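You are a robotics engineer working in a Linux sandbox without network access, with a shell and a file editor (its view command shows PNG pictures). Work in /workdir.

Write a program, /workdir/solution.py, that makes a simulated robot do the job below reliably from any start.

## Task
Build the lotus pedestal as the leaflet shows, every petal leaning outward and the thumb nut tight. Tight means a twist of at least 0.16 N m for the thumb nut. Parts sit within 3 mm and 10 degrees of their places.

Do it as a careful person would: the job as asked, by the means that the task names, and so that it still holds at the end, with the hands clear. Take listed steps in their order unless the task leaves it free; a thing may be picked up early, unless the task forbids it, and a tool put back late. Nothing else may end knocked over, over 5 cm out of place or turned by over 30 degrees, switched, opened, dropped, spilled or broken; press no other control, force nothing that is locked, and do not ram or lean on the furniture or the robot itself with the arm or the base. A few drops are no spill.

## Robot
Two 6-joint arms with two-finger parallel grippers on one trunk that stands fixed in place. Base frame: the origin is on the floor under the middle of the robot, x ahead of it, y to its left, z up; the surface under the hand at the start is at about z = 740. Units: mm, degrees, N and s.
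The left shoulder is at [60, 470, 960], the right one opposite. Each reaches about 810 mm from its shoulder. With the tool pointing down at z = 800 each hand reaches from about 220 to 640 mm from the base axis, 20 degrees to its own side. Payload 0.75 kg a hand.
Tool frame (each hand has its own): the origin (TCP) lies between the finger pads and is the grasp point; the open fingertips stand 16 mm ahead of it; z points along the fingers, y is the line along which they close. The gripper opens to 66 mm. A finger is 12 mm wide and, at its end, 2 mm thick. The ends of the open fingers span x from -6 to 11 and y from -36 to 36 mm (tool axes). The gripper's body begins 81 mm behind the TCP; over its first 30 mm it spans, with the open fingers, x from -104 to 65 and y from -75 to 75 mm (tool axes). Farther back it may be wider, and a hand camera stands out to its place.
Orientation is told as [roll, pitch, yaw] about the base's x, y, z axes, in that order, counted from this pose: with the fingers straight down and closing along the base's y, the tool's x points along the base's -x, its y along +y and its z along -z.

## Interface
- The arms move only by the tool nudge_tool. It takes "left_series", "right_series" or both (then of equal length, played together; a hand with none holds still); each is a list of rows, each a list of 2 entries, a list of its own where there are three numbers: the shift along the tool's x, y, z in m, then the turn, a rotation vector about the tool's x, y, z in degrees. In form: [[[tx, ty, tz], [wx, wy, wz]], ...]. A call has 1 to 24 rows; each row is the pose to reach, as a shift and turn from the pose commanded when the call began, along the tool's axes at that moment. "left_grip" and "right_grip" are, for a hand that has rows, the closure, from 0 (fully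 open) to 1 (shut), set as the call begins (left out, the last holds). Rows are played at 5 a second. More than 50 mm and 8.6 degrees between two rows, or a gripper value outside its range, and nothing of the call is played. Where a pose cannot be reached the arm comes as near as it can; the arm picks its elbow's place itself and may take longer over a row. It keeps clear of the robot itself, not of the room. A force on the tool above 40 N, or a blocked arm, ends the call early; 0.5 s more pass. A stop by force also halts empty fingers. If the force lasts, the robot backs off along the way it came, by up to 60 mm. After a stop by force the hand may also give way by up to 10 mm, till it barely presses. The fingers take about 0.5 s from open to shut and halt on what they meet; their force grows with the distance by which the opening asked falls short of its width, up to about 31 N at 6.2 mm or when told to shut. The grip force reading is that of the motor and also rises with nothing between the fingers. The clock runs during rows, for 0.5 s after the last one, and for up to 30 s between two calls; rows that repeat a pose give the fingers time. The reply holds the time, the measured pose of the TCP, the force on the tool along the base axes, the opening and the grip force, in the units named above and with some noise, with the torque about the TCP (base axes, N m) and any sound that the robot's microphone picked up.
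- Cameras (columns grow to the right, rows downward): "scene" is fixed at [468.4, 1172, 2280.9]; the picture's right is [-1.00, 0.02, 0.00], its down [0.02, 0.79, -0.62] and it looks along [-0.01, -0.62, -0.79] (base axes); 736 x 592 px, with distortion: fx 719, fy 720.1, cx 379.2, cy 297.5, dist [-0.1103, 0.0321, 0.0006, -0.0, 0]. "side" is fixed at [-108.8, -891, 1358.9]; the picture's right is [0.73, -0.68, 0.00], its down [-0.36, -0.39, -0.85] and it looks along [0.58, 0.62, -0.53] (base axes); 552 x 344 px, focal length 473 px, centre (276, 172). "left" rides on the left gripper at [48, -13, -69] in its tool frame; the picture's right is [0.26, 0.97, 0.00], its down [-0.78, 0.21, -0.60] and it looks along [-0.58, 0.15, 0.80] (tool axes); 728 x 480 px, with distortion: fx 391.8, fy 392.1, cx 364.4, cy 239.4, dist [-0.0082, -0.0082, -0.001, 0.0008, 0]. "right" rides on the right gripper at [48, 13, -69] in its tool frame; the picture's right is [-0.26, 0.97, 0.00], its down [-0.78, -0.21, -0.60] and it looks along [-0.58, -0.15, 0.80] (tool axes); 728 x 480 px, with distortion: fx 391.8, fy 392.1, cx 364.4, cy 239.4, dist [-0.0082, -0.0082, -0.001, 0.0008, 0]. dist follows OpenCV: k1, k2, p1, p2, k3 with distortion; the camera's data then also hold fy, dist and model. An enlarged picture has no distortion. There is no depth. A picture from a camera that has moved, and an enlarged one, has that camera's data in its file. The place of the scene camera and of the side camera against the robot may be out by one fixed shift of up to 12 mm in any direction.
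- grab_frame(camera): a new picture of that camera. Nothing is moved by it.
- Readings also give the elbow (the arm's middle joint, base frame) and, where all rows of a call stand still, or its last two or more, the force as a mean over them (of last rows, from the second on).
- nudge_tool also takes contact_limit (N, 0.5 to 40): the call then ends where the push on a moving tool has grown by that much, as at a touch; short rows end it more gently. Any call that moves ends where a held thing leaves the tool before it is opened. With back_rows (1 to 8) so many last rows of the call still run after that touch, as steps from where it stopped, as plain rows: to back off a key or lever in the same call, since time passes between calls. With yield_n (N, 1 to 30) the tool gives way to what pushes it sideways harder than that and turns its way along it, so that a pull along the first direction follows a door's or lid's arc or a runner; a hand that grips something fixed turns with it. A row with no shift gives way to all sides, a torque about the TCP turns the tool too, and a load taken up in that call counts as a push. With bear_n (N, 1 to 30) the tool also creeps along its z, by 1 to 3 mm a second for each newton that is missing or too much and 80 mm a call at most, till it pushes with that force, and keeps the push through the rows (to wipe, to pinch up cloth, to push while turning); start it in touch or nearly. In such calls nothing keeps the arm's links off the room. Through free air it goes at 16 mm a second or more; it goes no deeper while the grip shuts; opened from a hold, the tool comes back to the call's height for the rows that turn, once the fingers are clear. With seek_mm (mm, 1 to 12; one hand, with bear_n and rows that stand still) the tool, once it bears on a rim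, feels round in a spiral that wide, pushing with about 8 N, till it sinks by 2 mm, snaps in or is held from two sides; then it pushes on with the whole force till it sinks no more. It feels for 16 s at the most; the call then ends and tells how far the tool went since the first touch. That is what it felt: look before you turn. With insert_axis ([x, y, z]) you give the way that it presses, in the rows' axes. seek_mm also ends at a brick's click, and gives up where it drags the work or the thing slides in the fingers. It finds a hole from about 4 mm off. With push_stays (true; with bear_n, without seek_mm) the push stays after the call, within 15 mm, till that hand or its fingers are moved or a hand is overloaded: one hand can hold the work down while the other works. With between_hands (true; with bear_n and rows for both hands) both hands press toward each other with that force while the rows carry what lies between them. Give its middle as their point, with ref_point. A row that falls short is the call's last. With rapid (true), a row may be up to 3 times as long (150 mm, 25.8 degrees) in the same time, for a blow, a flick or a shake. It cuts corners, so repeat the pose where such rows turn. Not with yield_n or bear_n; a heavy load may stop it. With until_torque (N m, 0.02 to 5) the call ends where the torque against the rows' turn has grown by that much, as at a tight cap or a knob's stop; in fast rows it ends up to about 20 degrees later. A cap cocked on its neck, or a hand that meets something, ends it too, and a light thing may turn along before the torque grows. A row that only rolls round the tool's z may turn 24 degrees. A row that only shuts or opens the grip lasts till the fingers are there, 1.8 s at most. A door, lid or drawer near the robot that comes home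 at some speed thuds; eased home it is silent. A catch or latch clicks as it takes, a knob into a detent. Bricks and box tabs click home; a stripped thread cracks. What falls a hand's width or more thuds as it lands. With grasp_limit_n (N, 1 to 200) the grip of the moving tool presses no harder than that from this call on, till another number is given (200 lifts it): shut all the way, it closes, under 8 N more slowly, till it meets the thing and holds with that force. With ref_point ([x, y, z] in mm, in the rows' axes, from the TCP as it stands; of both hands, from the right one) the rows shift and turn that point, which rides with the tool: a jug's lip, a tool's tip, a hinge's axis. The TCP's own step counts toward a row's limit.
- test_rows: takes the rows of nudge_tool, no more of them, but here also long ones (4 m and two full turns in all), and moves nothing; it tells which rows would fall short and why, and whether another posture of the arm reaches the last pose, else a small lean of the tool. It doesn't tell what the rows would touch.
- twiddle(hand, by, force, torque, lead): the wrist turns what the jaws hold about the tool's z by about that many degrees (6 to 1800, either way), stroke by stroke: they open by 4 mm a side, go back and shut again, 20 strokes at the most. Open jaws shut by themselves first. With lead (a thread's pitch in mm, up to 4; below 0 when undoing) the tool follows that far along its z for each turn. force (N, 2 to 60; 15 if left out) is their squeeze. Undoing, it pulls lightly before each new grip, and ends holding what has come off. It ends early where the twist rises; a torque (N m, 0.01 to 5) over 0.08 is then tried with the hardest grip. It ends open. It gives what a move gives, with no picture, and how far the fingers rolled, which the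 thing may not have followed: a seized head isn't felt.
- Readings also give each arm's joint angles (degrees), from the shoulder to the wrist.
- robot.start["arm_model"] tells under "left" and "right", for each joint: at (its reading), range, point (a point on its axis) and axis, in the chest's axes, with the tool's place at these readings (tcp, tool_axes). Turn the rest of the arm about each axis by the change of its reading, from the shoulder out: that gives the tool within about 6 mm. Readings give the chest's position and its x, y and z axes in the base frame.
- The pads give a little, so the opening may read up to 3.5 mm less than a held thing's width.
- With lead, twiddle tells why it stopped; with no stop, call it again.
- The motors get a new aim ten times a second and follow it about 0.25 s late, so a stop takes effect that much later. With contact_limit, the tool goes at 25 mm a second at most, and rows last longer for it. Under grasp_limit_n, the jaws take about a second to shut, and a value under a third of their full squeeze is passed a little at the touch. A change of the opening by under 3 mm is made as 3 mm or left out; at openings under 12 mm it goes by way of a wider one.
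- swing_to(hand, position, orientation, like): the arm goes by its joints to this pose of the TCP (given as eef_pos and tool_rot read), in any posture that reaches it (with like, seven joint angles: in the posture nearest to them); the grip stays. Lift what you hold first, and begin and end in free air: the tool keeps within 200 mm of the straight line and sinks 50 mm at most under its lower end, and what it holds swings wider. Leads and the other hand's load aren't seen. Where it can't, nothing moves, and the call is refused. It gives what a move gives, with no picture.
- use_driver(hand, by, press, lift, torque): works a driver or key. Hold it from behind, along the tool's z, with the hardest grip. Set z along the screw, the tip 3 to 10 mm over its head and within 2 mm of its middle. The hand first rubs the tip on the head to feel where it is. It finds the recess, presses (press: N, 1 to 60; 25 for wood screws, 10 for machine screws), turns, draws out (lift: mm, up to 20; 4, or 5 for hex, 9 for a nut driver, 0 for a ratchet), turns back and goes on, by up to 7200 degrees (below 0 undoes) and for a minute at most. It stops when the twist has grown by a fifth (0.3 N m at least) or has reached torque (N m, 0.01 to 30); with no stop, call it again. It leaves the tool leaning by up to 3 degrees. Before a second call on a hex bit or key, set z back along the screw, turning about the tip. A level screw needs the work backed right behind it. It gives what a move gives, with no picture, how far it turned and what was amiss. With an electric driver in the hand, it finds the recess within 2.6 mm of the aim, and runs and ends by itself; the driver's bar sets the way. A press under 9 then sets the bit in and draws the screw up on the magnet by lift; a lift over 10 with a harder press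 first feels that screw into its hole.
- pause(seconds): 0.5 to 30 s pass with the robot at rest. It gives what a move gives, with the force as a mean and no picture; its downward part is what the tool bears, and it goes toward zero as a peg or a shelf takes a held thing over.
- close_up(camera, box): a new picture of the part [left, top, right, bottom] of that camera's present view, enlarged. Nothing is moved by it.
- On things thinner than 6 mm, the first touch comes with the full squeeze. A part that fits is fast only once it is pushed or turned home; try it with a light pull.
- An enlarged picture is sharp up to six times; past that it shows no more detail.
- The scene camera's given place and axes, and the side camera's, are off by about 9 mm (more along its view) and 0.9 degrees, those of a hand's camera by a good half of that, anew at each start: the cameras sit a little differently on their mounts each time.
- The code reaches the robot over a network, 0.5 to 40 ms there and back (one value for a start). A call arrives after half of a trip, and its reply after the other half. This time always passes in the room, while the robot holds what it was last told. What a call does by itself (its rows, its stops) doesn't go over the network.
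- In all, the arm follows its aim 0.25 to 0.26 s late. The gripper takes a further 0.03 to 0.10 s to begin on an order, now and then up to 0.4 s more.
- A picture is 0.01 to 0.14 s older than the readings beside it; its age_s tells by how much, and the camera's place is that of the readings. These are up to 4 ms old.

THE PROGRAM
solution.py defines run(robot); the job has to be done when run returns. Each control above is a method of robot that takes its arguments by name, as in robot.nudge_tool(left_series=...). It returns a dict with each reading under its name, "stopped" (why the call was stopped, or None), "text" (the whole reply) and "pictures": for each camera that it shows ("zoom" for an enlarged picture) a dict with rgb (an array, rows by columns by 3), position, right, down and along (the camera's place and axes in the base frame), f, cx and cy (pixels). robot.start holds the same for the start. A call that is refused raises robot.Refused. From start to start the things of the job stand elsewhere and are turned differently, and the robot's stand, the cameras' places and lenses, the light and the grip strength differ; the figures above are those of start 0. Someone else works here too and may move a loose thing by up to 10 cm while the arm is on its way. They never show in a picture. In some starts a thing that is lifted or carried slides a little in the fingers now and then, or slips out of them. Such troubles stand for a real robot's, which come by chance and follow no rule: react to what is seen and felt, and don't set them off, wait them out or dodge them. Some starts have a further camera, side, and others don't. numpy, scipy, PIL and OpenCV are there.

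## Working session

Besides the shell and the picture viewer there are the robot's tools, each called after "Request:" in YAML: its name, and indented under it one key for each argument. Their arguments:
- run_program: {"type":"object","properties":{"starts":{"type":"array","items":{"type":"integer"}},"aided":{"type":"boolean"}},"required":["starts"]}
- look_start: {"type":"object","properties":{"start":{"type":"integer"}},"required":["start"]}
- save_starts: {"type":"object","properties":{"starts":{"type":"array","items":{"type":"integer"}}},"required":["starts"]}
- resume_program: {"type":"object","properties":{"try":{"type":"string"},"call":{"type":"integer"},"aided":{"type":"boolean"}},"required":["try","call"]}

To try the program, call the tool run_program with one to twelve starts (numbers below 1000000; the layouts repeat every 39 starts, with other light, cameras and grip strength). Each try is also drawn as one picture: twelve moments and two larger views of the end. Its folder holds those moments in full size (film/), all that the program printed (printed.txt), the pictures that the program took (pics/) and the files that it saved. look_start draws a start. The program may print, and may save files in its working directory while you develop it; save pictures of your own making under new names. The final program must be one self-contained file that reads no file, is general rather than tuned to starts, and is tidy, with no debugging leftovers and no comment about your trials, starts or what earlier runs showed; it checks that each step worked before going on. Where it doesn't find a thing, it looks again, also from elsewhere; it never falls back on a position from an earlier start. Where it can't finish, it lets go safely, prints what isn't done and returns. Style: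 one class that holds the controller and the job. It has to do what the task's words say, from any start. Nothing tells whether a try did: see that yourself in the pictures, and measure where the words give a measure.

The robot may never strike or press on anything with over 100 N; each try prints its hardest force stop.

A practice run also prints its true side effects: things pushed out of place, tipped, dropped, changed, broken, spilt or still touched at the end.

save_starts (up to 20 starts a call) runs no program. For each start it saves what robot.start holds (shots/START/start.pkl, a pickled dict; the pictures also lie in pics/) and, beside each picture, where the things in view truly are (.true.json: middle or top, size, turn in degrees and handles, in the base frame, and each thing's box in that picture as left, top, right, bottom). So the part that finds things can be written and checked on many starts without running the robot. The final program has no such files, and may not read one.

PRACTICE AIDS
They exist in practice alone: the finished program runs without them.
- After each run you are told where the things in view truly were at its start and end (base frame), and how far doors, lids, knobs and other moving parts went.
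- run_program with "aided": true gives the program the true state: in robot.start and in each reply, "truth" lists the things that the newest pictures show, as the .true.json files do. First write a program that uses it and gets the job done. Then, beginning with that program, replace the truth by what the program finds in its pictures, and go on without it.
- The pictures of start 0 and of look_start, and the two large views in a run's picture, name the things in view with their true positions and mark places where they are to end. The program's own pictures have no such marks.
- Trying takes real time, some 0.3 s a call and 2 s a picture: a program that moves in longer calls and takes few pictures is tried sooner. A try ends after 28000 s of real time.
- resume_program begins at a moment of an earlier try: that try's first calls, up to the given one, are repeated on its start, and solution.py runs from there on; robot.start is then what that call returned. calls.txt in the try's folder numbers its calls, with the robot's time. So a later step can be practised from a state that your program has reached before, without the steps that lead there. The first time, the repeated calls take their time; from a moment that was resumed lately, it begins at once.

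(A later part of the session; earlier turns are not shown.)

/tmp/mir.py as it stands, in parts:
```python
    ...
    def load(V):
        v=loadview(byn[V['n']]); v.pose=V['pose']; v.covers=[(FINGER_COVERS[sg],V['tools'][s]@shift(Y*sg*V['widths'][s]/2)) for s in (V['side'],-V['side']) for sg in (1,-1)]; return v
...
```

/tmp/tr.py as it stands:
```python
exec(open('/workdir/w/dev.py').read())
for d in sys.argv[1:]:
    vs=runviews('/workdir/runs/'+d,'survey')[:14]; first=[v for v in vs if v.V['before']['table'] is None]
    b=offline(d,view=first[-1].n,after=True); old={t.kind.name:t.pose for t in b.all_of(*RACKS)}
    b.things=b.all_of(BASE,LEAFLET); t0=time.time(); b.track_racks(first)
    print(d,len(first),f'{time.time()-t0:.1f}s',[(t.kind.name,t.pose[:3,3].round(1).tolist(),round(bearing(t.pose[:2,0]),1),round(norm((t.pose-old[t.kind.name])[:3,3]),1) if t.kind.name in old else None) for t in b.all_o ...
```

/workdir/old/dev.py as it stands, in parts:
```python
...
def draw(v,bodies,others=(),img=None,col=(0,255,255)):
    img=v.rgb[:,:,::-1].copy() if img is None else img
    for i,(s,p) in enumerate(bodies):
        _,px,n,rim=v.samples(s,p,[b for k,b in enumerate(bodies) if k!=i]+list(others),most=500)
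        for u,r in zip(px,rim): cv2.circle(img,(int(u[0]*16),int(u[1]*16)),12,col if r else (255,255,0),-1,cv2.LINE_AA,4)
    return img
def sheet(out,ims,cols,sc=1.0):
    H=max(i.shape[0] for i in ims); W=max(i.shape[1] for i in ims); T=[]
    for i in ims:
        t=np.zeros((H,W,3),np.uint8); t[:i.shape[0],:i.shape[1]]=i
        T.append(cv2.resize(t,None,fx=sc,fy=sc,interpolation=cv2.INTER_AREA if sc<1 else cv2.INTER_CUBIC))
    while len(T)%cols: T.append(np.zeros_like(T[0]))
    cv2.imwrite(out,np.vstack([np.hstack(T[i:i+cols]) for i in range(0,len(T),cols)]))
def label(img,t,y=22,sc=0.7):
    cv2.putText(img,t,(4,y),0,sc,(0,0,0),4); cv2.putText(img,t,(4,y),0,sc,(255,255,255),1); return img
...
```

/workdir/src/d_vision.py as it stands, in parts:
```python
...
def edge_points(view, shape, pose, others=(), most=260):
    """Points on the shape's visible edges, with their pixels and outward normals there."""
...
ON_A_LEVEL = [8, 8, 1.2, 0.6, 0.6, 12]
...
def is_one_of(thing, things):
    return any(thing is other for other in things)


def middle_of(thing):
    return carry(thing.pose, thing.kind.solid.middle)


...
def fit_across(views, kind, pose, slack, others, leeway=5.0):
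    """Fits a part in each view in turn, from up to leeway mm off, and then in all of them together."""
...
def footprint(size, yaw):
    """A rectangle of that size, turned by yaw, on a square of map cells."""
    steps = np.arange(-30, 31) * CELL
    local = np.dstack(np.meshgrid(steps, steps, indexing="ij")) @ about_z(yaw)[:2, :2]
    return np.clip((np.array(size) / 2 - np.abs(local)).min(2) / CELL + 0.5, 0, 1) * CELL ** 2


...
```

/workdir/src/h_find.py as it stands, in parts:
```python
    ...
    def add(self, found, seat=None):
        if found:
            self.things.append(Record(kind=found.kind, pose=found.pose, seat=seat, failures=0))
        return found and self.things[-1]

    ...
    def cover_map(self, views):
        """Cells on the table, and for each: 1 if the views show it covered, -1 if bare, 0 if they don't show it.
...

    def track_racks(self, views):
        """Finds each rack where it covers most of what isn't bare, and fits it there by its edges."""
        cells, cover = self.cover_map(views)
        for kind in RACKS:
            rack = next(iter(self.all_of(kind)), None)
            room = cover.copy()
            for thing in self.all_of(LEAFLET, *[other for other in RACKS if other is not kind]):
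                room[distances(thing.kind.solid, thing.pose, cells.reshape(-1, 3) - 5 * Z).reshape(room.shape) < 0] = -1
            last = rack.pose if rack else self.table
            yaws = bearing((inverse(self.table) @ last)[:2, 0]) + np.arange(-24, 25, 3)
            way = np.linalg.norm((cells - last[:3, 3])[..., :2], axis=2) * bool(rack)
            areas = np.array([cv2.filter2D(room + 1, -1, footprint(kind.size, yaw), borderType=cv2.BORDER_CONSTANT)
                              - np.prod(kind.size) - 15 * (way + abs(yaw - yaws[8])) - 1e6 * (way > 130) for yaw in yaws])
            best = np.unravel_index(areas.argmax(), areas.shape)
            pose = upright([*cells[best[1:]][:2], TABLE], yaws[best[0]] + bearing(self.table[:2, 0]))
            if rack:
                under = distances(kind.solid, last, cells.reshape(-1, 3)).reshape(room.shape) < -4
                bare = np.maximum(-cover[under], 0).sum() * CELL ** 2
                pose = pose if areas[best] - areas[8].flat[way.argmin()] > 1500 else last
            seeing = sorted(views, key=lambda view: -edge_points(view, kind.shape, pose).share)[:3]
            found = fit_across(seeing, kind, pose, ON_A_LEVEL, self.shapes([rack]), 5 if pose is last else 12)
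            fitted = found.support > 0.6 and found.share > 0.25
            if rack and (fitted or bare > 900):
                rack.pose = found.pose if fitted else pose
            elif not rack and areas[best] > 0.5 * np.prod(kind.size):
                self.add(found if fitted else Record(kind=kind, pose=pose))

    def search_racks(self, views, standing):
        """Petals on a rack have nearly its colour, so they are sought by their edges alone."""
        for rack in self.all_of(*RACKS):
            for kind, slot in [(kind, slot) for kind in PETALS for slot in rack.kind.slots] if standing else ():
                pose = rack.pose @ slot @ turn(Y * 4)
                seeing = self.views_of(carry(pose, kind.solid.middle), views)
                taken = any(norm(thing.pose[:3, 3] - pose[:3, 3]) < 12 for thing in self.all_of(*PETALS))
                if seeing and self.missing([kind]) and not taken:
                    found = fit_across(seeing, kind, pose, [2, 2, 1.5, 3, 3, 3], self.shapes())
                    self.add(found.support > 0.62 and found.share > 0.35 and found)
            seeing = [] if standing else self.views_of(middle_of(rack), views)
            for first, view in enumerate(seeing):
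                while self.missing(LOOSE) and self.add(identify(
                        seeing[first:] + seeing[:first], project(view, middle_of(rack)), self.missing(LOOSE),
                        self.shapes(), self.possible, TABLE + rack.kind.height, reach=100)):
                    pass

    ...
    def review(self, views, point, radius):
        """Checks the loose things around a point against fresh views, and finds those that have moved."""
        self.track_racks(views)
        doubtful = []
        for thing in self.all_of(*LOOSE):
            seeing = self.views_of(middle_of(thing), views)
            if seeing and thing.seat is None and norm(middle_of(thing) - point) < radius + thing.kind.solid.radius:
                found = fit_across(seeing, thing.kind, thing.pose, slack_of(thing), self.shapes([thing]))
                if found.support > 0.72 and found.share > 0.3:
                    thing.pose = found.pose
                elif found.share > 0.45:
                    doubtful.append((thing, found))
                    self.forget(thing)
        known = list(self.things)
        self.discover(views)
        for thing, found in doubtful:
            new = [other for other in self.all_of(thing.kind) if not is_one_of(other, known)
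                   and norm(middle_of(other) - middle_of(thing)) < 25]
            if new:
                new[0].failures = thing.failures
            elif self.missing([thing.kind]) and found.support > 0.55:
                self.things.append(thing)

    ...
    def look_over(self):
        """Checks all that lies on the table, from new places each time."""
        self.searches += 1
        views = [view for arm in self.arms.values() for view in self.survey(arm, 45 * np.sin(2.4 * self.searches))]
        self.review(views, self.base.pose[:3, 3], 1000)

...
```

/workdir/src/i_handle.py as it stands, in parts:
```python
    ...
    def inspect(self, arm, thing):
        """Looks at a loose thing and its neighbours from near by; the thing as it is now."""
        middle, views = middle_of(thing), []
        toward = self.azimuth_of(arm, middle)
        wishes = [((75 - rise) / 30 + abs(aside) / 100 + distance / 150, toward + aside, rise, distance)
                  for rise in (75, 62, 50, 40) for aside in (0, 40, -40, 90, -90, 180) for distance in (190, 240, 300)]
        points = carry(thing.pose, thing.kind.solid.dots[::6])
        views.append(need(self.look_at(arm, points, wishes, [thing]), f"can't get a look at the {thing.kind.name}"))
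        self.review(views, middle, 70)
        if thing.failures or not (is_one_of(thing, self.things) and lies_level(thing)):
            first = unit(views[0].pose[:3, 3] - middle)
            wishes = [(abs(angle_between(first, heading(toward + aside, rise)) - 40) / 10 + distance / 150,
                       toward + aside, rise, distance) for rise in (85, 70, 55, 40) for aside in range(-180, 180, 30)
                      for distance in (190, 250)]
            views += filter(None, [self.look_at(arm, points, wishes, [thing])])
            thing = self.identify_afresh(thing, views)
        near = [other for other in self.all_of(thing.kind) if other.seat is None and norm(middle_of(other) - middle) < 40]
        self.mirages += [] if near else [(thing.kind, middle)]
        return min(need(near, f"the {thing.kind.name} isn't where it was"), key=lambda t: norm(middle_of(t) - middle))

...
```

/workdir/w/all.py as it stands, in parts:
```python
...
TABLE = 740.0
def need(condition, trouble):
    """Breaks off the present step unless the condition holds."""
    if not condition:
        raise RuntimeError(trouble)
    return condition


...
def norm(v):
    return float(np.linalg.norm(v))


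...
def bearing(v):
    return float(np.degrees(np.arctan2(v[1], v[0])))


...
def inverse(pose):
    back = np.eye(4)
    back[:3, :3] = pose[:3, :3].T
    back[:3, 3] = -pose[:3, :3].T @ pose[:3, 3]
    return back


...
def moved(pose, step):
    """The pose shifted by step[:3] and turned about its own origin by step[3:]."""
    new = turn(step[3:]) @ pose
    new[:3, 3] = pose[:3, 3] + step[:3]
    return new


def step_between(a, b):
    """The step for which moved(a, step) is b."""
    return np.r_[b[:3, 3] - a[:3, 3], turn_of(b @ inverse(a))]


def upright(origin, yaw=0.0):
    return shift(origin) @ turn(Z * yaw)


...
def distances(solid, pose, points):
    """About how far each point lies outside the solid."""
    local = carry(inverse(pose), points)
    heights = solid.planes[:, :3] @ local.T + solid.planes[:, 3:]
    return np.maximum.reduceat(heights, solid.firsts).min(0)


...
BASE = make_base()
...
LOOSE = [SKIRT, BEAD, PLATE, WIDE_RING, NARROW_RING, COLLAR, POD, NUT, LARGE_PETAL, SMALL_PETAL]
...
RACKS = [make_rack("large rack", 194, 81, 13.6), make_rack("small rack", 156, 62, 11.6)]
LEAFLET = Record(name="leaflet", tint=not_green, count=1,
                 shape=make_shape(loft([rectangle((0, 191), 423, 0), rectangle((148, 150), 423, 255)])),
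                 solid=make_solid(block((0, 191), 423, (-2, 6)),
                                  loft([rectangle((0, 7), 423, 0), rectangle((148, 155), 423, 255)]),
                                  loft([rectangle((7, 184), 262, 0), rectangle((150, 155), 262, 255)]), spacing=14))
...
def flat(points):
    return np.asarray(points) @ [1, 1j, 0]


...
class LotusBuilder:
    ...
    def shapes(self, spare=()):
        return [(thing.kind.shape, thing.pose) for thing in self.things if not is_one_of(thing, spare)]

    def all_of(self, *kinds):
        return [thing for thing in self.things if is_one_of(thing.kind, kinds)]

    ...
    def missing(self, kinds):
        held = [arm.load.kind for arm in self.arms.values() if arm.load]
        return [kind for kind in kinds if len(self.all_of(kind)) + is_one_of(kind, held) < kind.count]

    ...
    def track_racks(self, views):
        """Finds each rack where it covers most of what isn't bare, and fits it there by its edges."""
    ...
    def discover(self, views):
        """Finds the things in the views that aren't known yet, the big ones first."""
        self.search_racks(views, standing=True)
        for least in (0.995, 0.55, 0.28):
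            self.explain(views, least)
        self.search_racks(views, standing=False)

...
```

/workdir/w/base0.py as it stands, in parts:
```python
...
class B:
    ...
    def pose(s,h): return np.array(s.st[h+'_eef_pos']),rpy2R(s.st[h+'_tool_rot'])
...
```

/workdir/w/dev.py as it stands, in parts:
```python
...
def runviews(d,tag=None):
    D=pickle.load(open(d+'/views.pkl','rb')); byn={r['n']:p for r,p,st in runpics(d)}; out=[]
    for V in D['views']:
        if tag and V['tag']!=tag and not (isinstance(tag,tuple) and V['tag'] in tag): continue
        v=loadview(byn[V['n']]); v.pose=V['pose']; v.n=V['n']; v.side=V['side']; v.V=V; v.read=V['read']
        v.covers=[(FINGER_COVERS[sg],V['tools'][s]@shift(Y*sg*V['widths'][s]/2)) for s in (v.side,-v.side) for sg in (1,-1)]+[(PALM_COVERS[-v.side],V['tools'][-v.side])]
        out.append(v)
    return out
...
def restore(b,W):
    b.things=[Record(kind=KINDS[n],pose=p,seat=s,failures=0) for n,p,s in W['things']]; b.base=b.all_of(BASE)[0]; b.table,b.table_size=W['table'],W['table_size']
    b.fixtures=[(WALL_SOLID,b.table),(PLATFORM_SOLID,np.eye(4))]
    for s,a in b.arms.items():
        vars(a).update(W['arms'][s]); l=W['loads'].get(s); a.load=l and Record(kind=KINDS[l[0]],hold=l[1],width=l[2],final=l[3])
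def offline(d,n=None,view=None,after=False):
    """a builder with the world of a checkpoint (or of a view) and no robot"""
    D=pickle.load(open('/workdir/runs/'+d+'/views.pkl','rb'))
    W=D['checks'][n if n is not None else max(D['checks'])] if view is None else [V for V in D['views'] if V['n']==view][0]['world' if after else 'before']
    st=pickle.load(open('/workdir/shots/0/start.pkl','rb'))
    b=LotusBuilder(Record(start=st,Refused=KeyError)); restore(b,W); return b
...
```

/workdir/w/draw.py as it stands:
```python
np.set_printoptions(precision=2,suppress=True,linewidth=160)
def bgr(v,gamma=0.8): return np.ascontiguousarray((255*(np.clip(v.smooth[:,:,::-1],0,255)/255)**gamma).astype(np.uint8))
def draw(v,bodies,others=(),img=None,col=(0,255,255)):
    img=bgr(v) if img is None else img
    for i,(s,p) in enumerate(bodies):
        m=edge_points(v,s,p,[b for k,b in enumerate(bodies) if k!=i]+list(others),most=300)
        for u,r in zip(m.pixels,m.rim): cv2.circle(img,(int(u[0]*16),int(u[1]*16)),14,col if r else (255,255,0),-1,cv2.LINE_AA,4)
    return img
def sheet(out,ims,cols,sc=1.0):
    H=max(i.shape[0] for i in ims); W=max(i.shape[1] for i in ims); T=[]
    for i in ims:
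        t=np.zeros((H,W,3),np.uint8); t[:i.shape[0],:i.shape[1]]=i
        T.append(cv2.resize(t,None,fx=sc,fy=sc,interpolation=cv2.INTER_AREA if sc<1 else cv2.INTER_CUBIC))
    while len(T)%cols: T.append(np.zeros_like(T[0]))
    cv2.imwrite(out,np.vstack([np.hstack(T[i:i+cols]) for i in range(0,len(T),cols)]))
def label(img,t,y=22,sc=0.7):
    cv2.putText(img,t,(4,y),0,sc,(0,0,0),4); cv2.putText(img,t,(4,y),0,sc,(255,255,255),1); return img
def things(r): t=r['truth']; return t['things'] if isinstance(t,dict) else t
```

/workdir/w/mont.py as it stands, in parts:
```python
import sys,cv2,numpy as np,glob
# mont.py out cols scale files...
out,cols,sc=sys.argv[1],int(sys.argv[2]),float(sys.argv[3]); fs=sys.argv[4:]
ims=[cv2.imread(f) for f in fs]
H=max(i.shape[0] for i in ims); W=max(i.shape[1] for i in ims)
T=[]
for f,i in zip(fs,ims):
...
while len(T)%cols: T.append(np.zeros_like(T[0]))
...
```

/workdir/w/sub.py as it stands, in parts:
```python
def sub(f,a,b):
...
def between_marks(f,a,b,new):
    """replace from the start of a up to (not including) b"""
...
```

```bash
cd /workdir && cat > /tmp/tr2.py <<'E'
exec(open('/workdir/w/dev.py').read())
for d in sys.argv[1:]:
    D=pickle.load(open('/workdir/runs/'+d+'/views.pkl','rb'))
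    allv=runviews('/workdir/runs/'+d,('survey','inspect'))
    first=[v for v in allv if v.V['before']['table'] is None and v.V['tag']=='survey']
    b=offline(d,view=first[-1].n,after=True); b.things=b.all_of(BASE,LEAFLET); b.track_racks(first)
    racks=b.all_of(*RACKS); out=[]; t0=time.time(); k=0
    for v in allv:
        if v.V['before']['table'] is None or v.V['tag']!='inspect': continue
        restore(b,v.V['before']); b.things=[t for t in b.things if not is_one_of(t.kind,RACKS)]+racks
        old=[r.pose.copy() for r in racks]; b.track_racks([v]); k+=1
        for r,o in zip(racks,old):
            s=step_between(o,r.pose)
            if norm(s[:3])>4 or abs(s[5])>3: out.append((v.n,r.kind.name[:5],s[[0,1,5]].round(0).tolist()))
    print(d,k,f'{(time.time()-t0)/k:.1f}s',out,flush=True)
E
(timeout 550 python3 /tmp/tr2.py 028_start19 028_start23 028_start1 028_start7 028_start8 028_start10 > /tmp/o1.txt 2>&1 &) ; timeout 550 python3 /tmp/tr2.py 028_start13 028_start18 028_start20 028_start22 028_start24 028_start25 > /tmp/o2.txt 2>&1; sleep 20; cat /tmp/o1.txt /tmp/o2.txt
```

```text
028_start19 62 0.4s [(350, 'large', [-114.0, -2.0, 6.0]), (377, 'large', [-52.0, -12.0, 0.0])]
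028_start23 18 0.4s [(282, 'large', [-16.0, -31.0, -5.0]), (320, 'large', [-72.0, 108.0, 0.0]), (322, 'large', [-3.0, 120.0, 0.0])]
028_start1 44 0.4s [(650, 'small', [-1.0, -5.0, 2.0])]
028_start7 51 0.3s [(236, 'large', [5.0, 1.0, 0.0]), (392, 'large', [-7.0, 1.0, -0.0]), (665, 'small', [-8.0, -1.0, 0.0]), (701, 'small', [4.0, 3.0, -0.0]), (912, 'small', [4.0, -1.0, 0.0]), (958, 'small', [4.0, 3.0, 0.0]), (1023, 'small', [3.0, 5.0, -0.0]), (1104, 'small', [-7.0, -0.0, 0.0])]
028_start8 30 0.4s [(328, 'large', [-4.0, 3.0, 0.0])]
028_start10 62 0.4s [(214, 'large', [-4.0, 3.0, 0.0]), (389, 'large', [3.0, -3.0, -0.0]), (533, 'large', [-6.0, -2.0, -0.0]), (735, 'large', [4.0, -1.0, 0.0])]
028_start13 32 0.4s [(596, 'small', [-3.0, 4.0, 0.0])]
028_start18 27 0.4s []
028_start20 46 0.3s []
028_start22 44 0.4s [(479, 'large', [-5.0, -0.0, -0.0]), (561, 'small', [3.0, 4.0, 0.0]), (664, 'large', [5.0, -2.0, 0.0])]
028_start24 314 0.2s []
028_start25 67 0.1s [(664, 'small', [5.0, -2.0, -0.0]), (827, 'small', [-2.0, 4.0, -0.0]), (1028, 'small', [4.0, -4.0, 0.0]), (1047, 'large', [-4.0, 18.0, 0.0]), (1210, 'small', [-4.0, -3.0, 0.0]), (1232, 'small', [1.0, -5.0, 0.0])]
```

```bash
cd /workdir && cat w/ms.sh; cat w/draw.py; rm -f /tmp/m.png; bash w/ms.sh 3 0.7 028_start19:350,355,377 028_start23:282,320,322 028_start25:1047
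```

```text
#!/bin/bash
# ms.sh cols scale run:from-to ... : montage of the overlays in those call ranges -> /tmp/m.png
c=$1; s=$2; shift 2; rm -f /tmp/m.png; fs=()
for a in "$@"; do d=${a%%:*}; IFS=, read -ra rs <<< "${a#*:}"; for r in "${rs[@]}"; do for n in $(seq ${r%-*} ${r#*-}); do f=$(printf /workdir/runs/$d/d%04d.jpg $n); [ -f $f ] && fs+=($f); done; done; done
python3 /workdir/w/mont.py /tmp/m.png $c $s "${fs[@]}"; echo ${#fs[@]} pictures
np.set_printoptions(precision=2,suppress=True,linewidth=160)
def bgr(v,gamma=0.8): return np.ascontiguousarray((255*(np.clip(v.smooth[:,:,::-1],0,255)/255)**gamma).astype(np.uint8))
def draw(v,bodies,others=(),img=None,col=(0,255,255)):
    img=bgr(v) if img is None else img
    for i,(s,p) in enumerate(bodies):
        m=edge_points(v,s,p,[b for k,b in enumerate(bodies) if k!=i]+list(others),most=300)
        for u,r in zip(m.pixels,m.rim): cv2.circle(img,(int(u[0]*16),int(u[1]*16)),14,col if r else (255,255,0),-1,cv2.LINE_AA,4)
    return img
def sheet(out,ims,cols,sc=1.0):
    H=max(i.shape[0] for i in ims); W=max(i.shape[1] for i in ims); T=[]
    for i in ims:
        t=np.zeros((H,W,3),np.uint8); t[:i.shape[0],:i.shape[1]]=i
        T.append(cv2.resize(t,None,fx=sc,fy=sc,interpolation=cv2.INTER_AREA if sc<1 else cv2.INTER_CUBIC))
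    while len(T)%cols: T.append(np.zeros_like(T[0]))
    cv2.imwrite(out,np.vstack([np.hstack(T[i:i+cols]) for i in range(0,len(T),cols)]))
def label(img,t,y=22,sc=0.7):
    cv2.putText(img,t,(4,y),0,sc,(0,0,0),4); cv2.putText(img,t,(4,y),0,sc,(255,255,255),1); return img
def things(r): t=r['truth']; return t['things'] if isinstance(t,dict) else t
7 pictures
```

View /tmp/m.png

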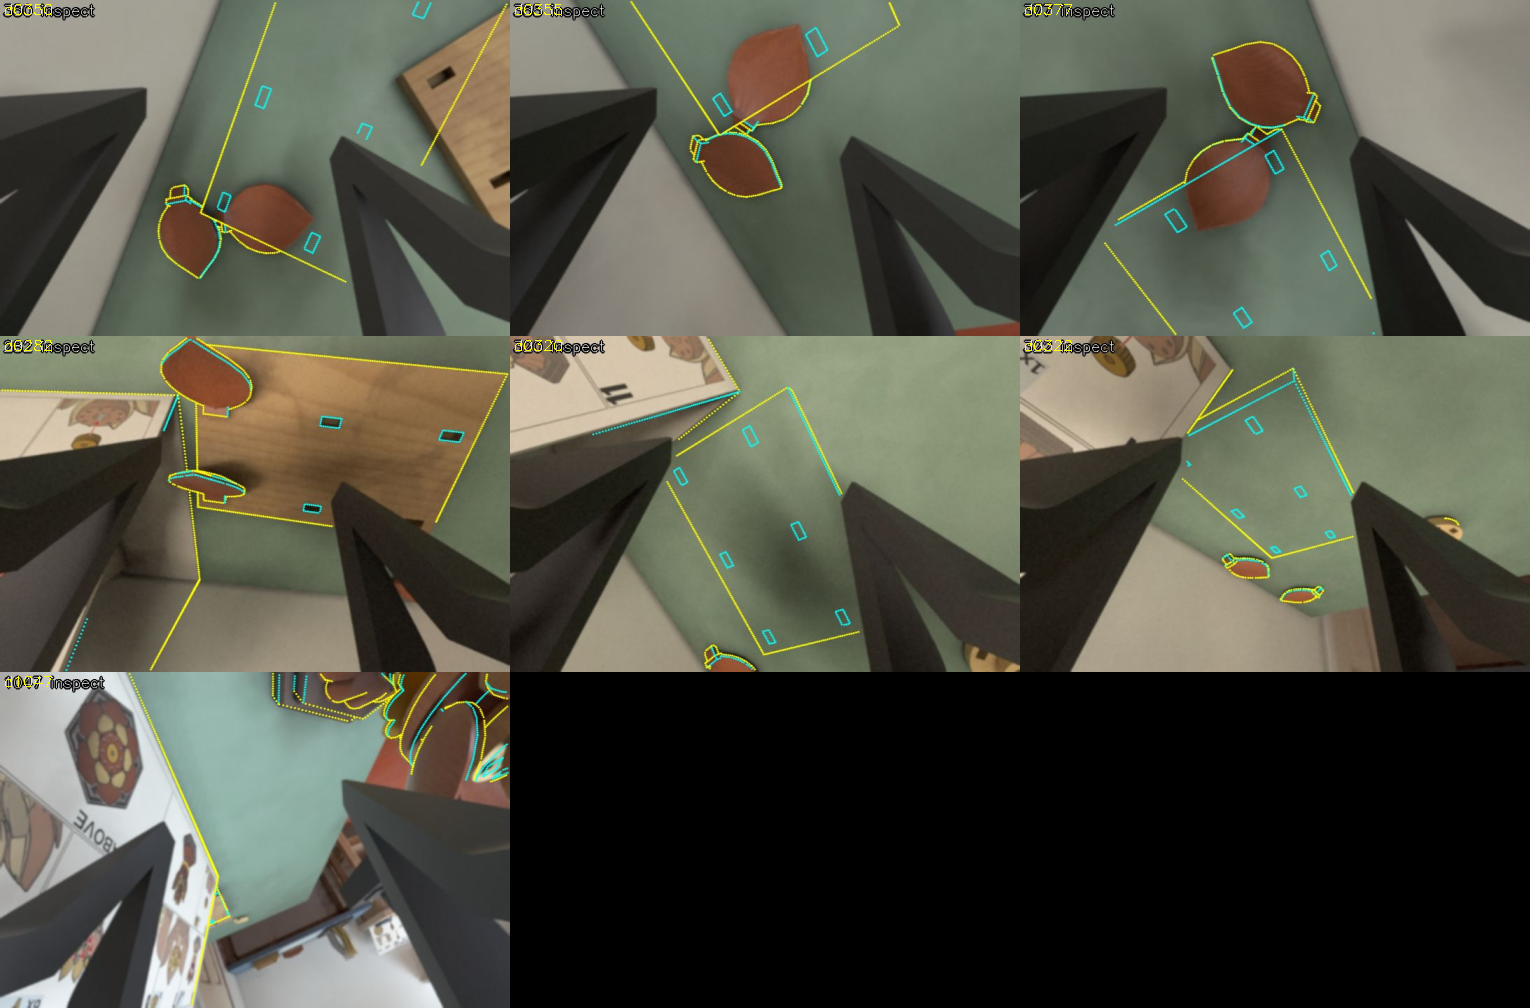

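```bash
cd /workdir && cat > /tmp/tr3.py <<'E'
exec(open('/workdir/w/dev.py').read())
d=sys.argv[1]; show=[int(a) for a in sys.argv[2:]]
allv=runviews('/workdir/runs/'+d,('survey','inspect'))
first=[v for v in allv if v.V['before']['table'] is None and v.V['tag']=='survey']
b=offline(d,view=first[-1].n,after=True); b.things=b.all_of(BASE,LEAFLET); b.track_racks(first)
racks=b.all_of(*RACKS); ims=[]; print([r.pose[:3,3] for r in racks])
for v in allv:
    if v.V['before']['table'] is None or v.V['tag']!='inspect' or v.n>max(show): continue
    restore(b,v.V['before']); b.things=[t for t in b.things if not is_one_of(t.kind,RACKS)]+racks
    b.track_racks([v])
    if v.n>=min(show): print(v.n,racks[0].pose[:3,3],bearing(racks[0].pose[:2,0]))
    if v.n in show: ims.append(label(draw(v,b.shapes()),str(v.n)))
sheet('/tmp/m.png',ims,3,0.7)
E
rm -f /tmp/m.png; python3 /tmp/tr3.py 028_start19 350 355 370 377 455 457; grep -n "rack" runs/028_start19/printed.txt | head; ls runs/028_start19 | grep -v jpg
```

```text
[array([631.22, 414.91, 740.27]), array([ 613.36, -282.47,  740.39])]
350 [517. 413. 740.] 10.517186620300734
352 [517. 413. 740.] 10.517186620300734
355 [517. 413. 740.] 10.517186620300734
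358 [517. 413. 740.] 10.517186620300734
360 [517. 413. 740.] 10.517186620300734
363 [517. 413. 740.] 10.517186620300734
365 [517. 413. 740.] 10.517186620300734
368 [517. 413. 740.] 10.517186620300734
370 [517. 413. 740.] 10.517186620300734
377 [465. 401. 740.] 10.517186620300734
379 [465. 401. 740.] 10.517186620300734
386 [465. 401. 740.] 10.517186620300734
388 [465. 401. 740.] 10.517186620300734
441 [465. 401. 740.] 10.517186620300734
443 [465. 401. 740.] 10.517186620300734
450 [465. 401. 740.] 10.517186620300734
452 [465. 401. 740.] 10.517186620300734
455 [465. 401. 740.] 10.517186620300734
457 [465. 401. 740.] 10.517186620300734
calls.txt
film
film.png
log.pkl
log.txt
pics
printed.txt
solution.py
views.pkl
```

View /tmp/m.png

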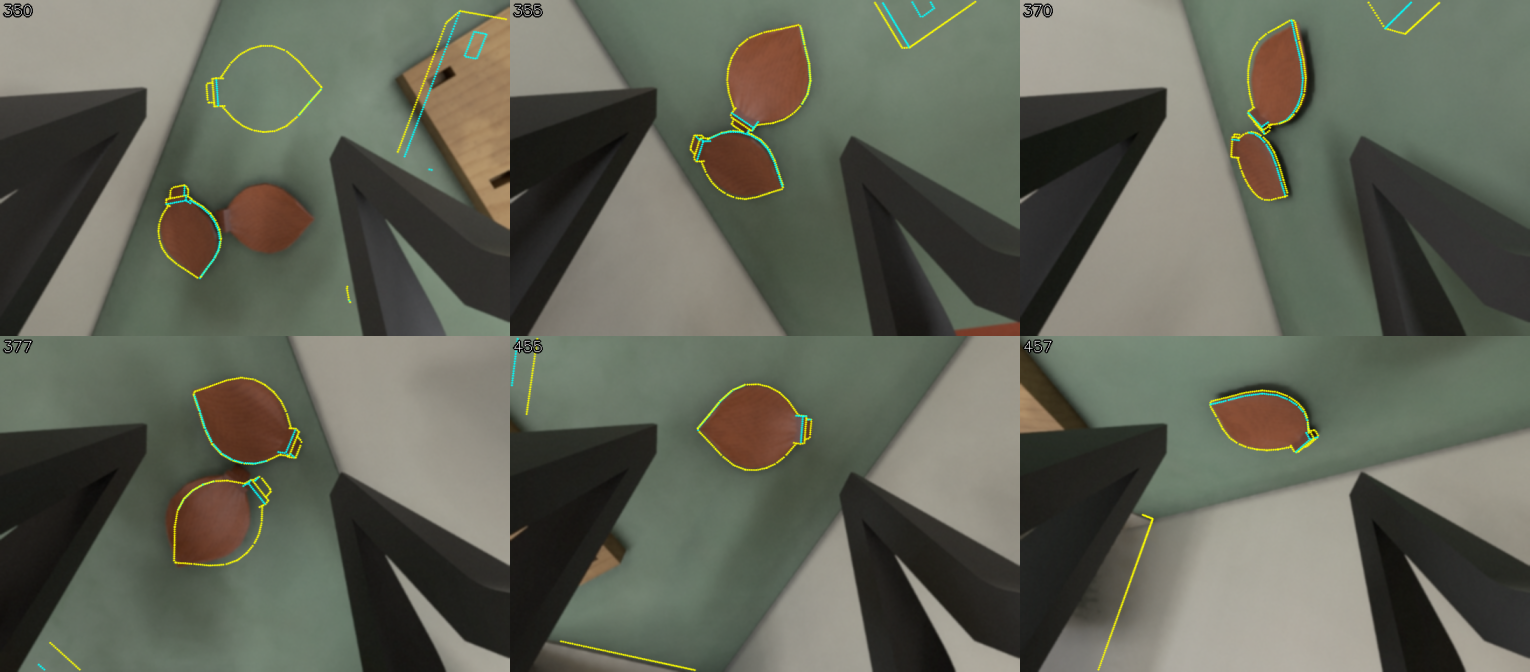

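```bash
cd /workdir && python3 - <<'E'
exec(open('w/sub.py').read())
between_marks('src/h_find.py','    def track_racks(self, views):','    def search_racks(','''    def track_racks(self, views):
        """Finds each rack where it covers most of what isn't bare, and fits it there; tells whether one has moved."""
        cells, cover = self.cover_map(views)
        strayed = False
        for kind in RACKS:
            rack = next(iter(self.all_of(kind)), None)
            room = cover.copy()
            for thing in self.all_of(LEAFLET, *[other for other in RACKS if other is not kind]):
                room[distances(thing.kind.solid, thing.pose, cells.reshape(-1, 3) - 5 * Z).reshape(room.shape) < 0] = -1
            last = rack.pose if rack else self.table
            yaw, turns = bearing((inverse(self.table) @ last)[:2, 0]), sorted(range(-81, 82, 3), key=abs)
            way = np.linalg.norm((cells - last[:3, 3])[..., :2], axis=2) * bool(rack)
            areas = np.array([cv2.filter2D(room + 1, -1, footprint(kind.size, yaw + by), borderType=cv2.BORDER_CONSTANT)
                              - np.prod(kind.size) - 15 * (way + abs(by)) for by in turns])
            best = np.unravel_index(areas.argmax(), areas.shape)
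            stays = rack and areas[best] - areas[0].flat[way.argmin()] < 1500
            pose = last if stays else upright([*cells[best[1:]][:2], TABLE], bearing(last[:2, 0]) + turns[best[0]])
            seeing = sorted(views, key=lambda view: -edge_points(view, kind.shape, pose).share)[:3]
            found = fit_across(seeing, kind, pose, ON_A_LEVEL, self.shapes([rack]), 5 if stays else 12)
            fitted, covered = found.support > 0.6 and found.share > 0.25, areas[best] > 0.4 * np.prod(kind.size)
            if rack and (fitted or covered):
                rack.pose = found.pose if fitted else pose
            elif covered:
                self.add(found if fitted else Record(kind=kind, pose=pose))
            strayed |= bool(rack) and not stays
        return strayed

''')
sub('src/h_find.py','''        self.track_racks(views)
        doubtful = []''','''        doubtful = []''')
sub('src/h_find.py','''        self.review(views, self.base.pose[:3, 3], 1000)''','''        self.track_racks(views)
        self.review(views, self.base.pose[:3, 3], 1000)''')
sub('src/i_handle.py','''        self.review(views, middle, 70)
''','''        if self.track_racks(views):
            self.look_over()
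            need(thing.failures % 2, "a rack has been moved")
        self.review(views, middle, 70)
''')
E
grep -n "review(" src/*.py; sed -n 1,12p w/sub.py; python3 /tmp/tr.py 028_start{1,7,8,10,13,18,19,20,22,23,24,25}
```

```text
src/h_find.py:143:    def review(self, views, point, radius):
src/h_find.py:195:        self.review(views, self.base.pose[:3, 3], 1000)
src/i_handle.py:14:        self.review(views, middle, 70)
def sub(f,a,b):
    f='/workdir/'+f; s=open(f).read(); assert s.count(a)==1,(f,a,s.count(a)); open(f,'w').write(s.replace(a,b))
def between_marks(f,a,b,new):
    """replace from the start of a up to (not including) b"""
    f='/workdir/'+f; s=open(f).read(); assert s.count(a)==1,(f,a,s.count(a)); i=s.index(a); j=s.index(b,i+1) if b else len(s); open(f,'w').write(s[:i]+new+s[j:])
028_start1 14 0.5s [('large rack', [615.9, 352.6, 739.4], -0.2, 0.5), ('small rack', [609.9, -307.3, 738.8], 3.2, 0.7)]
028_start7 14 0.5s [('large rack', [547.8, 354.3, 741.4], 4.2, 1.3), ('small rack', [562.7, -334.2, 738.1], 1.2, 0.7)]
028_start8 14 0.5s [('large rack', [607.4, 405.7, 739.8], -0.5, 1.4), ('small rack', [585.9, -263.5, 740.2], 1.7, 0.1)]
028_start10 14 0.5s [('large rack', [619.9, 300.0, 738.0], -1.1, 670.6), ('small rack', [613.4, -389.3, 740.0], -0.5, 0.1)]
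028_start13 14 0.5s [('large rack', [605.3, 373.8, 740.3], -11.8, 0.1), ('small rack', [622.6, -328.6, 741.1], -0.2, 0.0)]
028_start18 14 0.5s [('large rack', [574.3, 400.0, 740.2], -0.3, 0.3), ('small rack', [565.9, -287.1, 740.4], -1.4, 0.6)]
028_start19 14 0.5s [('large rack', [631.2, 414.9, 740.3], 4.6, 0.1), ('small rack', [613.4, -282.5, 740.4], -0.1, 0.3)]
028_start20 14 0.5s [('large rack', [571.8, 246.7, 739.3], -1.2, 0.0), ('small rack', [560.9, -443.9, 740.3], -1.3, 0.6)]
028_start22 14 0.5s [('large rack', [549.8, 308.7, 738.8], 1.0, 0.6), ('small rack', [571.8, -380.1, 739.9], 0.4, 0.2)]
028_start23 14 0.5s [('large rack', [553.9, 297.7, 740.3], -0.1, 0.9), ('small rack', [561.3, -388.1, 740.4], -0.6, 0.3)]
028_start24 14 0.5s [('large rack', [570.9, 300.8, 740.6], -0.4, 0.0), ('small rack', [564.7, -388.4, 739.9], -0.5, 0.4)]
028_start25 14 0.5s [('large rack', [562.8, 368.9, 739.4], 1.2, 0.3), ('small rack', [578.6, -322.2, 738.5], 2.1, 2.5)]
```

```bash
cd /workdir && python3 - <<'E'
exec(open('w/sub.py').read())
sub('src/i_handle.py','''        if self.track_racks(views):
            self.look_over()
            need(thing.failures % 2, "a rack has been moved")
''','''        if self.track_racks(views) and thing.failures % 2 == 0:
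            self.look_over()
            need(False, "a rack has been moved")
''')
E
cat > /tmp/tr2.py <<'E'
exec(open('/workdir/w/dev.py').read())
for d in sys.argv[1:]:
    allv=runviews('/workdir/runs/'+d,('survey','inspect'))
    first=[v for v in allv if v.V['before']['table'] is None and v.V['tag']=='survey']
    b=offline(d,view=first[-1].n,after=True); old=[t for t in b.things if is_one_of(t.kind,LOOSE)]; b.things=b.all_of(BASE,LEAFLET); b.track_racks(first)
    t0=time.time(); b.discover(first); new=b.all_of(*LOOSE)
    print(d,'old',len(old),'new',len(new),f'{time.time()-t0:.0f}s','missing',[k.name for k in b.missing(LOOSE)],'differs',[(t.kind.name,middle_of(t).round().tolist()) for t in new if not any(o.kind is t.kind and norm(middle_of(o)-middle_of(t))<4 for o in old)],flush=True)
    racks=b.all_of(*RACKS); out=[]; t0=time.time(); k=0
    for v in allv[:90]:
        if v.V['before']['table'] is None or v.V['tag']!='inspect': continue
        restore(b,v.V['before']); b.things=[t for t in b.things if not is_one_of(t.kind,RACKS)]+racks
        k+=1
        if b.track_racks([v]): out.append(v.n)
    print(d,k,f'{(time.time()-t0)/k:.1f}s',out,flush=True)
E
(timeout 570 python3 /tmp/tr2.py 028_start19 028_start23 028_start1 028_start7 028_start8 028_start10 > /tmp/o1.txt 2>&1 &) ; timeout 560 python3 /tmp/tr2.py 028_start13 028_start18 028_start20 028_start22 028_start24 028_start25 > /tmp/o2.txt 2>&1; sleep 10; cat /tmp/o1.txt /tmp/o2.txt
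```

```text
028_start19 old 20 new 20 18s missing [] differs []
028_start19 62 0.4s [350, 352, 355, 358, 360, 363, 365, 368, 370, 377, 386, 441, 443, 450, 452, 455, 457, 466, 468, 477, 479, 482, 484, 487, 489, 492, 494, 497, 499, 502, 504, 507, 509, 512, 514, 517, 519, 522, 524, 527, 529, 532, 534, 537, 539, 542, 544, 547, 549, 552, 554]
028_start23 old 20 new 20 8s missing [] differs []
028_start23 18 0.4s [282, 292, 320, 322, 379, 394]
028_start1 old 20 new 20 13s missing [] differs []
028_start1 44 0.4s [100, 181, 369, 695, 781, 835]
028_start7 old 20 new 20 51s missing [] differs []
028_start7 51 0.5s [310, 333, 335, 390, 392, 403, 405, 416, 418, 429, 431, 442, 444, 486, 540, 559, 572, 574, 619, 640, 665, 934, 1082]
028_start8 old 20 new 20 18s missing [] differs []
028_start8 30 0.7s [98, 951]
028_start10 old 20 new 20 14s missing [] differs [('small petal', [596.0, -294.0, 745.0])]
028_start13 old 20 new 20 19s missing [] differs [('small petal', [551.0, -299.0, 759.0])]
028_start13 32 0.5s []
028_start18 old 20 new 20 11s missing [] differs [('small petal', [510.0, -337.0, 762.0])]
028_start18 27 0.4s []
028_start20 old 20 new 20 12s missing [] differs []
028_start20 46 0.4s [495, 700, 766]
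028_start22 old 20 new 20 11s missing [] differs []
028_start22 44 0.4s [479, 860]
028_start24 old 20 new 20 10s missing [] differs []
028_start24 62 0.4s [243, 318, 402, 856]
028_start25 old 20 new 20 28s missing [] differs []
028_start25 67 0.6s [99, 1124, 1190]
```

```bash
cd /workdir && cat src/k_petal.py
```

```text
    # ------------------------------------------------------------ petals

    def petal_seats(self, kind):
        """The seats on the base of the slots that are still free."""
        seats = [self.built(kind.ring)[0].seat @ slot for slot in kind.ring.slots]
        return [seat for seat in seats if all(norm((seat - petal.seat)[:3, 3]) > 12 for petal in self.built(kind))]

    def slotting(self, arm, kind, hold, most=2.6):
        """The best free slot for a petal so held, or None if that costs more than most."""
        options = []
        for seat in self.petal_seats(kind):
            aside = wrap(bearing((self.base.pose @ seat)[:2, 0]) - self.azimuth_of(arm, self.base.pose[:3, 3]))
            options.append(Record(cost=(aside / 45) ** 2 + aside * arm.side / -60, seat=seat,
                                  pose=shift(Z * 34) @ self.base.pose @ seat @ inverse(hold)))
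        obstacles = self.obstacles()
        return next((option for option in self.ranked(arm, options) if option.cost < most
                     and self.room_for(arm, [shift(-Z * 34) @ option.pose], 20, obstacles) > 0), None)

    def face_slot_to(self, arm, kind):
        """Turns the base, if need be, until a free slot faces the arm."""
        for _ in range(3):
            if self.slotting(arm, kind, face_hold(kind, 0, 0)) and self.slotting(arm, kind, face_hold(kind, 0, 180)):
                return
            toward = self.azimuth_of(arm, self.base_place())
            asides = np.array([wrap(bearing((self.base.pose @ seat)[:2, 0]) - toward) for seat in self.petal_seats(kind)])
            yaws = np.arange(-150, 151, 5)
            worth = [np.clip(1.6 - (wrap(asides + yaw) / 40) ** 2, 0, 1.2).sum() - abs(yaw) / 400 for yaw in yaws]
            self.arrange_base(yaws[np.argmax(worth)])
        need(False, "no slot can be brought within reach")

    def receiving(self, arm, kind, hold, width, least):
        """The final grasps by which the other hand can take a part that the arm holds so, with that gap between them."""
        holding, releasing = (self.hand_bodies(arm.side, inverse(hold), min(opening, 66)) for opening in (width, width + 12))
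        clear = []
        for grasp in final_grasps(kind):
            grasp.opening = min(grasp.width + 2 * grasp.spare, 66)
            coming = [body for back in (0, 30) for body in
                      self.hand_bodies(-arm.side, inverse(grasp.hold) @ shift(-Z * back), grasp.opening)]
            gap = self.clearance(coming, holding, 12, table=False)
            gap = self.clearance(self.hand_bodies(-arm.side, inverse(grasp.hold), grasp.width), releasing, gap, table=False)
            if gap > least:
                grasp.cost += (1 - gap / 12) ** 2 + max(3.5 - gap, 0) / 2
                clear.append(grasp)
        return clear

    def plan_passing(self, arm, thing, grasps):
        """The best of these grasps of a thing, with the ease of handing it over counted in; or None."""
        by_style = {}
        for grasp in self.clear_grasps(arm, thing, grasps, 600):
            if by_style.setdefault(grasp.style, grasp) is grasp and not grasp.final:
                takings = self.receiving(arm, thing.kind, grasp.hold, grasp.width, 3.5)
                grasp.cost += min((taking.cost for taking in takings), default=2.5)
            if len(by_style) == 12:
                break
        return min(by_style.values(), key=lambda grasp: grasp.cost, default=None)

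    def plan_petal_grasp(self, arm, thing):
        """By its faces if the petal stands free; else by its rims or from the side."""
        kind = thing.kind
        grasps = [grasp for grasp in islice(self.clear_grasps(arm, thing, face_grasps(kind)), 4) if grasp.room > 1.5]
        if grasps:
            return min(grasps, key=lambda grasp: grasp.cost)
        return self.plan_passing(arm, thing, rim_grasps(kind, (thing.pose @ kind.blade)[2, 0] > 0.3)
                                 + face_grasps(kind, (36, -36, 55, -55, 80, -80)))

    def meetings(self, arm):
        """Yields poses at which the arm may hold its load out, each with the grasp by which the other hand takes it."""
        load, taker, obstacles = arm.load, self.other(arm), self.obstacles()
        grasps = sorted(self.receiving(arm, load.kind, load.hold, load.width, 1.2), key=lambda grasp: grasp.cost)
        if is_one_of(load.kind, PETALS):
            grasps = [grasp for grasp in grasps if self.slotting(taker, load.kind, grasp.hold, 4.5)] or grasps[:2]
        front = carry(self.table, [-self.table_size[0], 0, 0])[0]
        places = [[front + x, self.base.pose[1, 3] + y * arm.side, z]
                  for x in (80, 140) for y, z in ((130, 990), (40, 1040), (170, 930))]
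        options, offered = [], []
        for place, grasp, (aside, rise, roll) in product(places, grasps[:6], np.ndindex(5, 4, 8)):
            pointing = heading(self.azimuth_of(taker, place) + 130 + 25 * aside, -5 - 20 * rise)
            pose = frame(place, pointing, Z) @ turn(Z * 45 * roll)
            giving = self.reach(arm, pose @ grasp.hold @ inverse(load.hold))
            if giving is not None:
                cost = self.strain(arm, giving) + (place[2] - 930) / 400 + np.abs(giving - self.joints(arm)).max() / 400
                options.append(Record(cost=cost + grasp.cost, place=place, pose=pose, grasp=grasp, giving=giving))
        for option in self.ranked(taker, options)[:150]:
            poses = [option.pose @ shift(-Z * back) for back in (0, 30, 62)]
            offer = tool_of(arm.side, option.giving)
            forearm = self.arm_bodies(arm, option.giving)[3:4]
            if (option.place not in offered and self.room_for(arm, [offer, offer @ shift(-Z * 55)], 66, obstacles, 20) >= 20
                    and self.room_for(taker, poses, option.grasp.opening, obstacles + forearm, 20) >= 20):
                offered.append(option.place)
                yield offer, option.grasp

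    def hand_over(self, arm):
        """Passes a part to the other hand, which takes it in a final grasp; each try at another place."""
        load, taker, kind = arm.load, self.other(arm), arm.load.kind
        meetings = list(islice(self.meetings(arm), load.tries))
        if not meetings:
            return self.lay_down(arm)
        offer, grasp = meetings[-1]
        need(self.bring(arm, offer), "no way to the other hand")
        need(arm.load, f"the {kind.name} slipped")
        need(self.travel(taker, self.tool(arm) @ load.hold @ inverse(grasp.hold) @ shift(-Z * 62), width=grasp.opening),
             "no way to the other hand")
        view = self.look(arm, corners_of(kind, self.tool(arm) @ load.hold))
        need(self.measure_load(arm, [view], [2, 2, 2, 4, 4, 4]) > 0.5, f"the {kind.name} isn't seen in the jaws")
        pose = self.tool(arm) @ load.hold @ inverse(grasp.hold)
        need(self.glide(taker, pose @ shift(-Z * 45)) and self.settle(taker, pose @ shift(-Z * 45), tolerance=3) < 4
             and self.glide(taker, pose, 14), "the hands don't meet")
        self.settle(taker, pose, tolerance=1.0, tries=2)
        if not grasp.least < self.grip(taker, 0) < grasp.width + 3:
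            self.let_go(taker, grasp.opening)
            need(False, f"the other hand missed the {kind.name}")
        taker.load = Record(kind=kind, hold=grasp.hold, width=taker.width, final=True, tries=0)
        self.let_go(arm, load.width + 12)
        need(taker.load, f"the {kind.name} slipped")
        self.grip(arm, 66)
        self.measure_load(taker, [self.look(arm, corners_of(kind, self.tool(taker) @ grasp.hold))], [3, 3, 3, 7, 7, 7])

    def insert(self, arm):
        """Sets the petal that the arm holds by its faces into a slot, while the other hand watches."""
        load, watcher, kind = arm.load, self.other(arm), arm.load.kind
        self.locate_base(watcher, self.watch(watcher))
        if not self.slotting(arm, kind, load.hold, 4.5):
            self.face_slot_to(arm, kind)
        way = self.slotting(arm, kind, load.hold, 4.5)
        if way is None:
            return self.lay_down(arm)
        need(self.bring(arm, way.pose), "no way to the slot")
        need(arm.load, f"the {kind.name} slipped")
        self.glide(arm, shift(-Z * 13) @ way.pose)
        hover = self.tool(arm) @ load.hold
        points = np.vstack([carry(self.base.pose @ way.seat, rectangle(6.5, 11, 0.5)),
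                            carry(hover, np.vstack([rectangle(7, 14, -TENON), rectangle(9, 19, 2)]))])
        shown = np.vstack([corners_of(kind, hover), corners_of(kind.ring, self.built(kind.ring)[0].pose)])
        seat = self.sight_slot(need(self.side_views(watcher, points, shown), "can't get a look at the slot"), arm, way.seat)
        seated = self.base.pose @ seat @ inverse(load.hold)
        offset = self.peck(arm, shift(Z * TENON) @ seated, -Z * TENON, 3.8)
        short = TENON if offset is None else self.lower(arm, shift(offset) @ seated, 5, (1.5, 2.5))
        need(arm.load, f"the {kind.name} slipped")
        if short > 4.5 or self.stands_on_ring(watcher, arm, seat):
            self.glide(arm, shift(Z * 30) @ seated, 10, free=False)
            need(False, f"the {kind.name} missed its slot")
        self.let_go(arm, load.width + 16)
        self.confirm_petal(watcher, kind, seat)

    def stands_on_ring(self, watcher, arm, seat):
        """Whether the watching hand plainly sees that the petal slid up in the jaws rather than into its slot."""
        kind, pose = arm.load.kind, self.base.pose @ seat
        view = self.look(watcher, np.vstack([corners_of(kind, pose), corners_of(kind.ring, self.built(kind.ring)[0].pose)]))
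        self.true_view(view, self.built(BASE, kind.ring, *PETALS), [(kind.shape, pose)])
        sunk = self.petal_in([view], kind, seat)
        raised = fit_across([view], kind, shift(Z * TENON) @ pose, [2, 2, 1.5, 6, 6, 6], self.shapes())
        if raised.support < max(sunk.support + 0.15, 0.62) or raised.pose[2, 3] - pose[2, 3] < 6:
            return False
        arm.load.hold = inverse(self.tool(arm)) @ raised.pose
        return True

    def peck(self, arm, entry, tip, depth):
        """Dips the held part's tip at a mouth and round about it; the offset at which it sank that deep, or None.

        With the tool at entry, the tip is in the mouth. Each dip makes up for how far the earlier ones strayed.
        """
        tip, lead = carry(arm.load.hold, tip), np.zeros(3)
        goals = [(entry @ arm.load.hold)[:3, :2] @ step
                 for step in ((0, 0), (1.5, 0), (-1.5, 0), (0, 2), (0, -2), (3, 0), (-3, 0))]
        for count in range(11):
            offset = goals[0] + lead
            above = shift(offset + Z * 3.5) @ entry
            self.glide(arm, above, 8, free=False)
            self.settle(arm, above, tip, 1.5 if count else 0.9, 2)
            self.glide(arm, shift(-Z * (depth + 6.2)) @ above, 4, free=False)
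            need(arm.load, "a part slipped from the jaws")
            landed = carry(self.tool(arm), tip) - carry(entry, tip)
            if -landed[2] > depth:
                return offset
            stray = (landed - goals[0]) * [1, 1, 0]
            lead = np.clip(lead - 0.6 * stray, -4, 4)
            if norm(stray) < 1.2:
                goals.append(goals.pop(0))
        return None

    def sight_slot(self, views, arm, seat):
        """Measures the ring's turn on the post, and the held petal against it; the slot's seat as it is seen."""
        load = arm.load
        ring, held = self.built(load.kind.ring)[0], [(load.kind.shape, self.tool(arm) @ load.hold)]
        seen = [self.true_view(view, self.built(), held) for view in views]
        need(max(seen) > 0.5, "the base isn't where it was")
        found = fit_across(views, ring.kind, ring.pose, [0.4, 0.4, 0.4, 0.3, 0.3, 2.5], self.shapes([ring]) + held, 3)
        play = turn(Z * wrap(bearing(found.pose[:2, 0]) - bearing(ring.pose[:2, 0])))
        for thing in self.built(ring.kind, load.kind):
            thing.seat = play @ thing.seat
        self.put_base(self.base.pose)
        for view in views:
            self.true_view(view, self.built(BASE, ring.kind, load.kind), held)
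        present = self.petal_in(views, load.kind, play @ seat, held)
        if present.support > 0.6 and present.share > 0.25:
            self.count_in(present, play @ seat)
            self.draw_back(arm, [Z * 30])
            need(False, "the slot is taken")
        need(self.measure_load(arm, views, [3, 3, 3, 5, 5, 5]) > 0.5, f"the {load.kind.name} isn't seen in the jaws")
        return play @ seat

    def petal_in(self, views, kind, seat, others=()):
        """How a petal down in this slot fits the views, whatever its colour there."""
        plain = Record(shape=kind.shape, tint=None)
        found = fit_across(views, plain, self.base.pose @ seat @ turn(Y * 3), [1, 1, 2, 2, 4, 2], [*self.shapes(), *others], 3)
        found.kind, found.rise = kind, found.pose[2, 3] - (self.base.pose @ seat)[2, 3]
        return found

    def count_in(self, found, seat):
        self.add(found, seat @ turn(Y * turn_of(inverse(self.base.pose @ seat) @ found.pose)[1]))
        self.put_base(self.base.pose)

    def confirm_petal(self, watcher, kind, seat):
        """Takes a petal for built in, if the watching hand or a new count finds it down in its slot."""
        pose, before = self.base.pose @ seat, len(self.built(kind))
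        view = self.look(watcher, corners_of(kind, pose), 35)
        self.true_view(view, self.built(), [(kind.shape, pose)])
        found = self.petal_in([view], kind, seat)
        if found.support > 0.55 and found.rise < 2.5:
            return self.count_in(found, seat)
        self.count_petals()
        need(len(self.built(kind)) > before, f"the {kind.name} isn't down in its slot")

    def count_petals(self):
        """Looks at the rings from two sides, and puts right which slots hold a petal."""
        views = []
        for arm in self.arms.values():
            views.append(self.locate_base(arm, self.watch(arm)))
            self.true_view(views[-1], self.built())
        for kind in [kind for kind in PETALS if self.built(kind.ring)]:
            for petal in self.built(kind):
                self.forget(petal)
                fits = [self.petal_in([view], kind, petal.seat @ turn(Y * -3)) for view in views]
                if max(found.share for found in fits) < 0.4 or max(found.support for found in fits) > 0.4:
                    self.things.append(petal)
            for seat in self.petal_seats(kind):
                found = self.petal_in(views, kind, seat)
                if found.support > 0.62 and found.share > 0.3 and found.rise < 3.5:
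                    self.count_in(found, seat)
```

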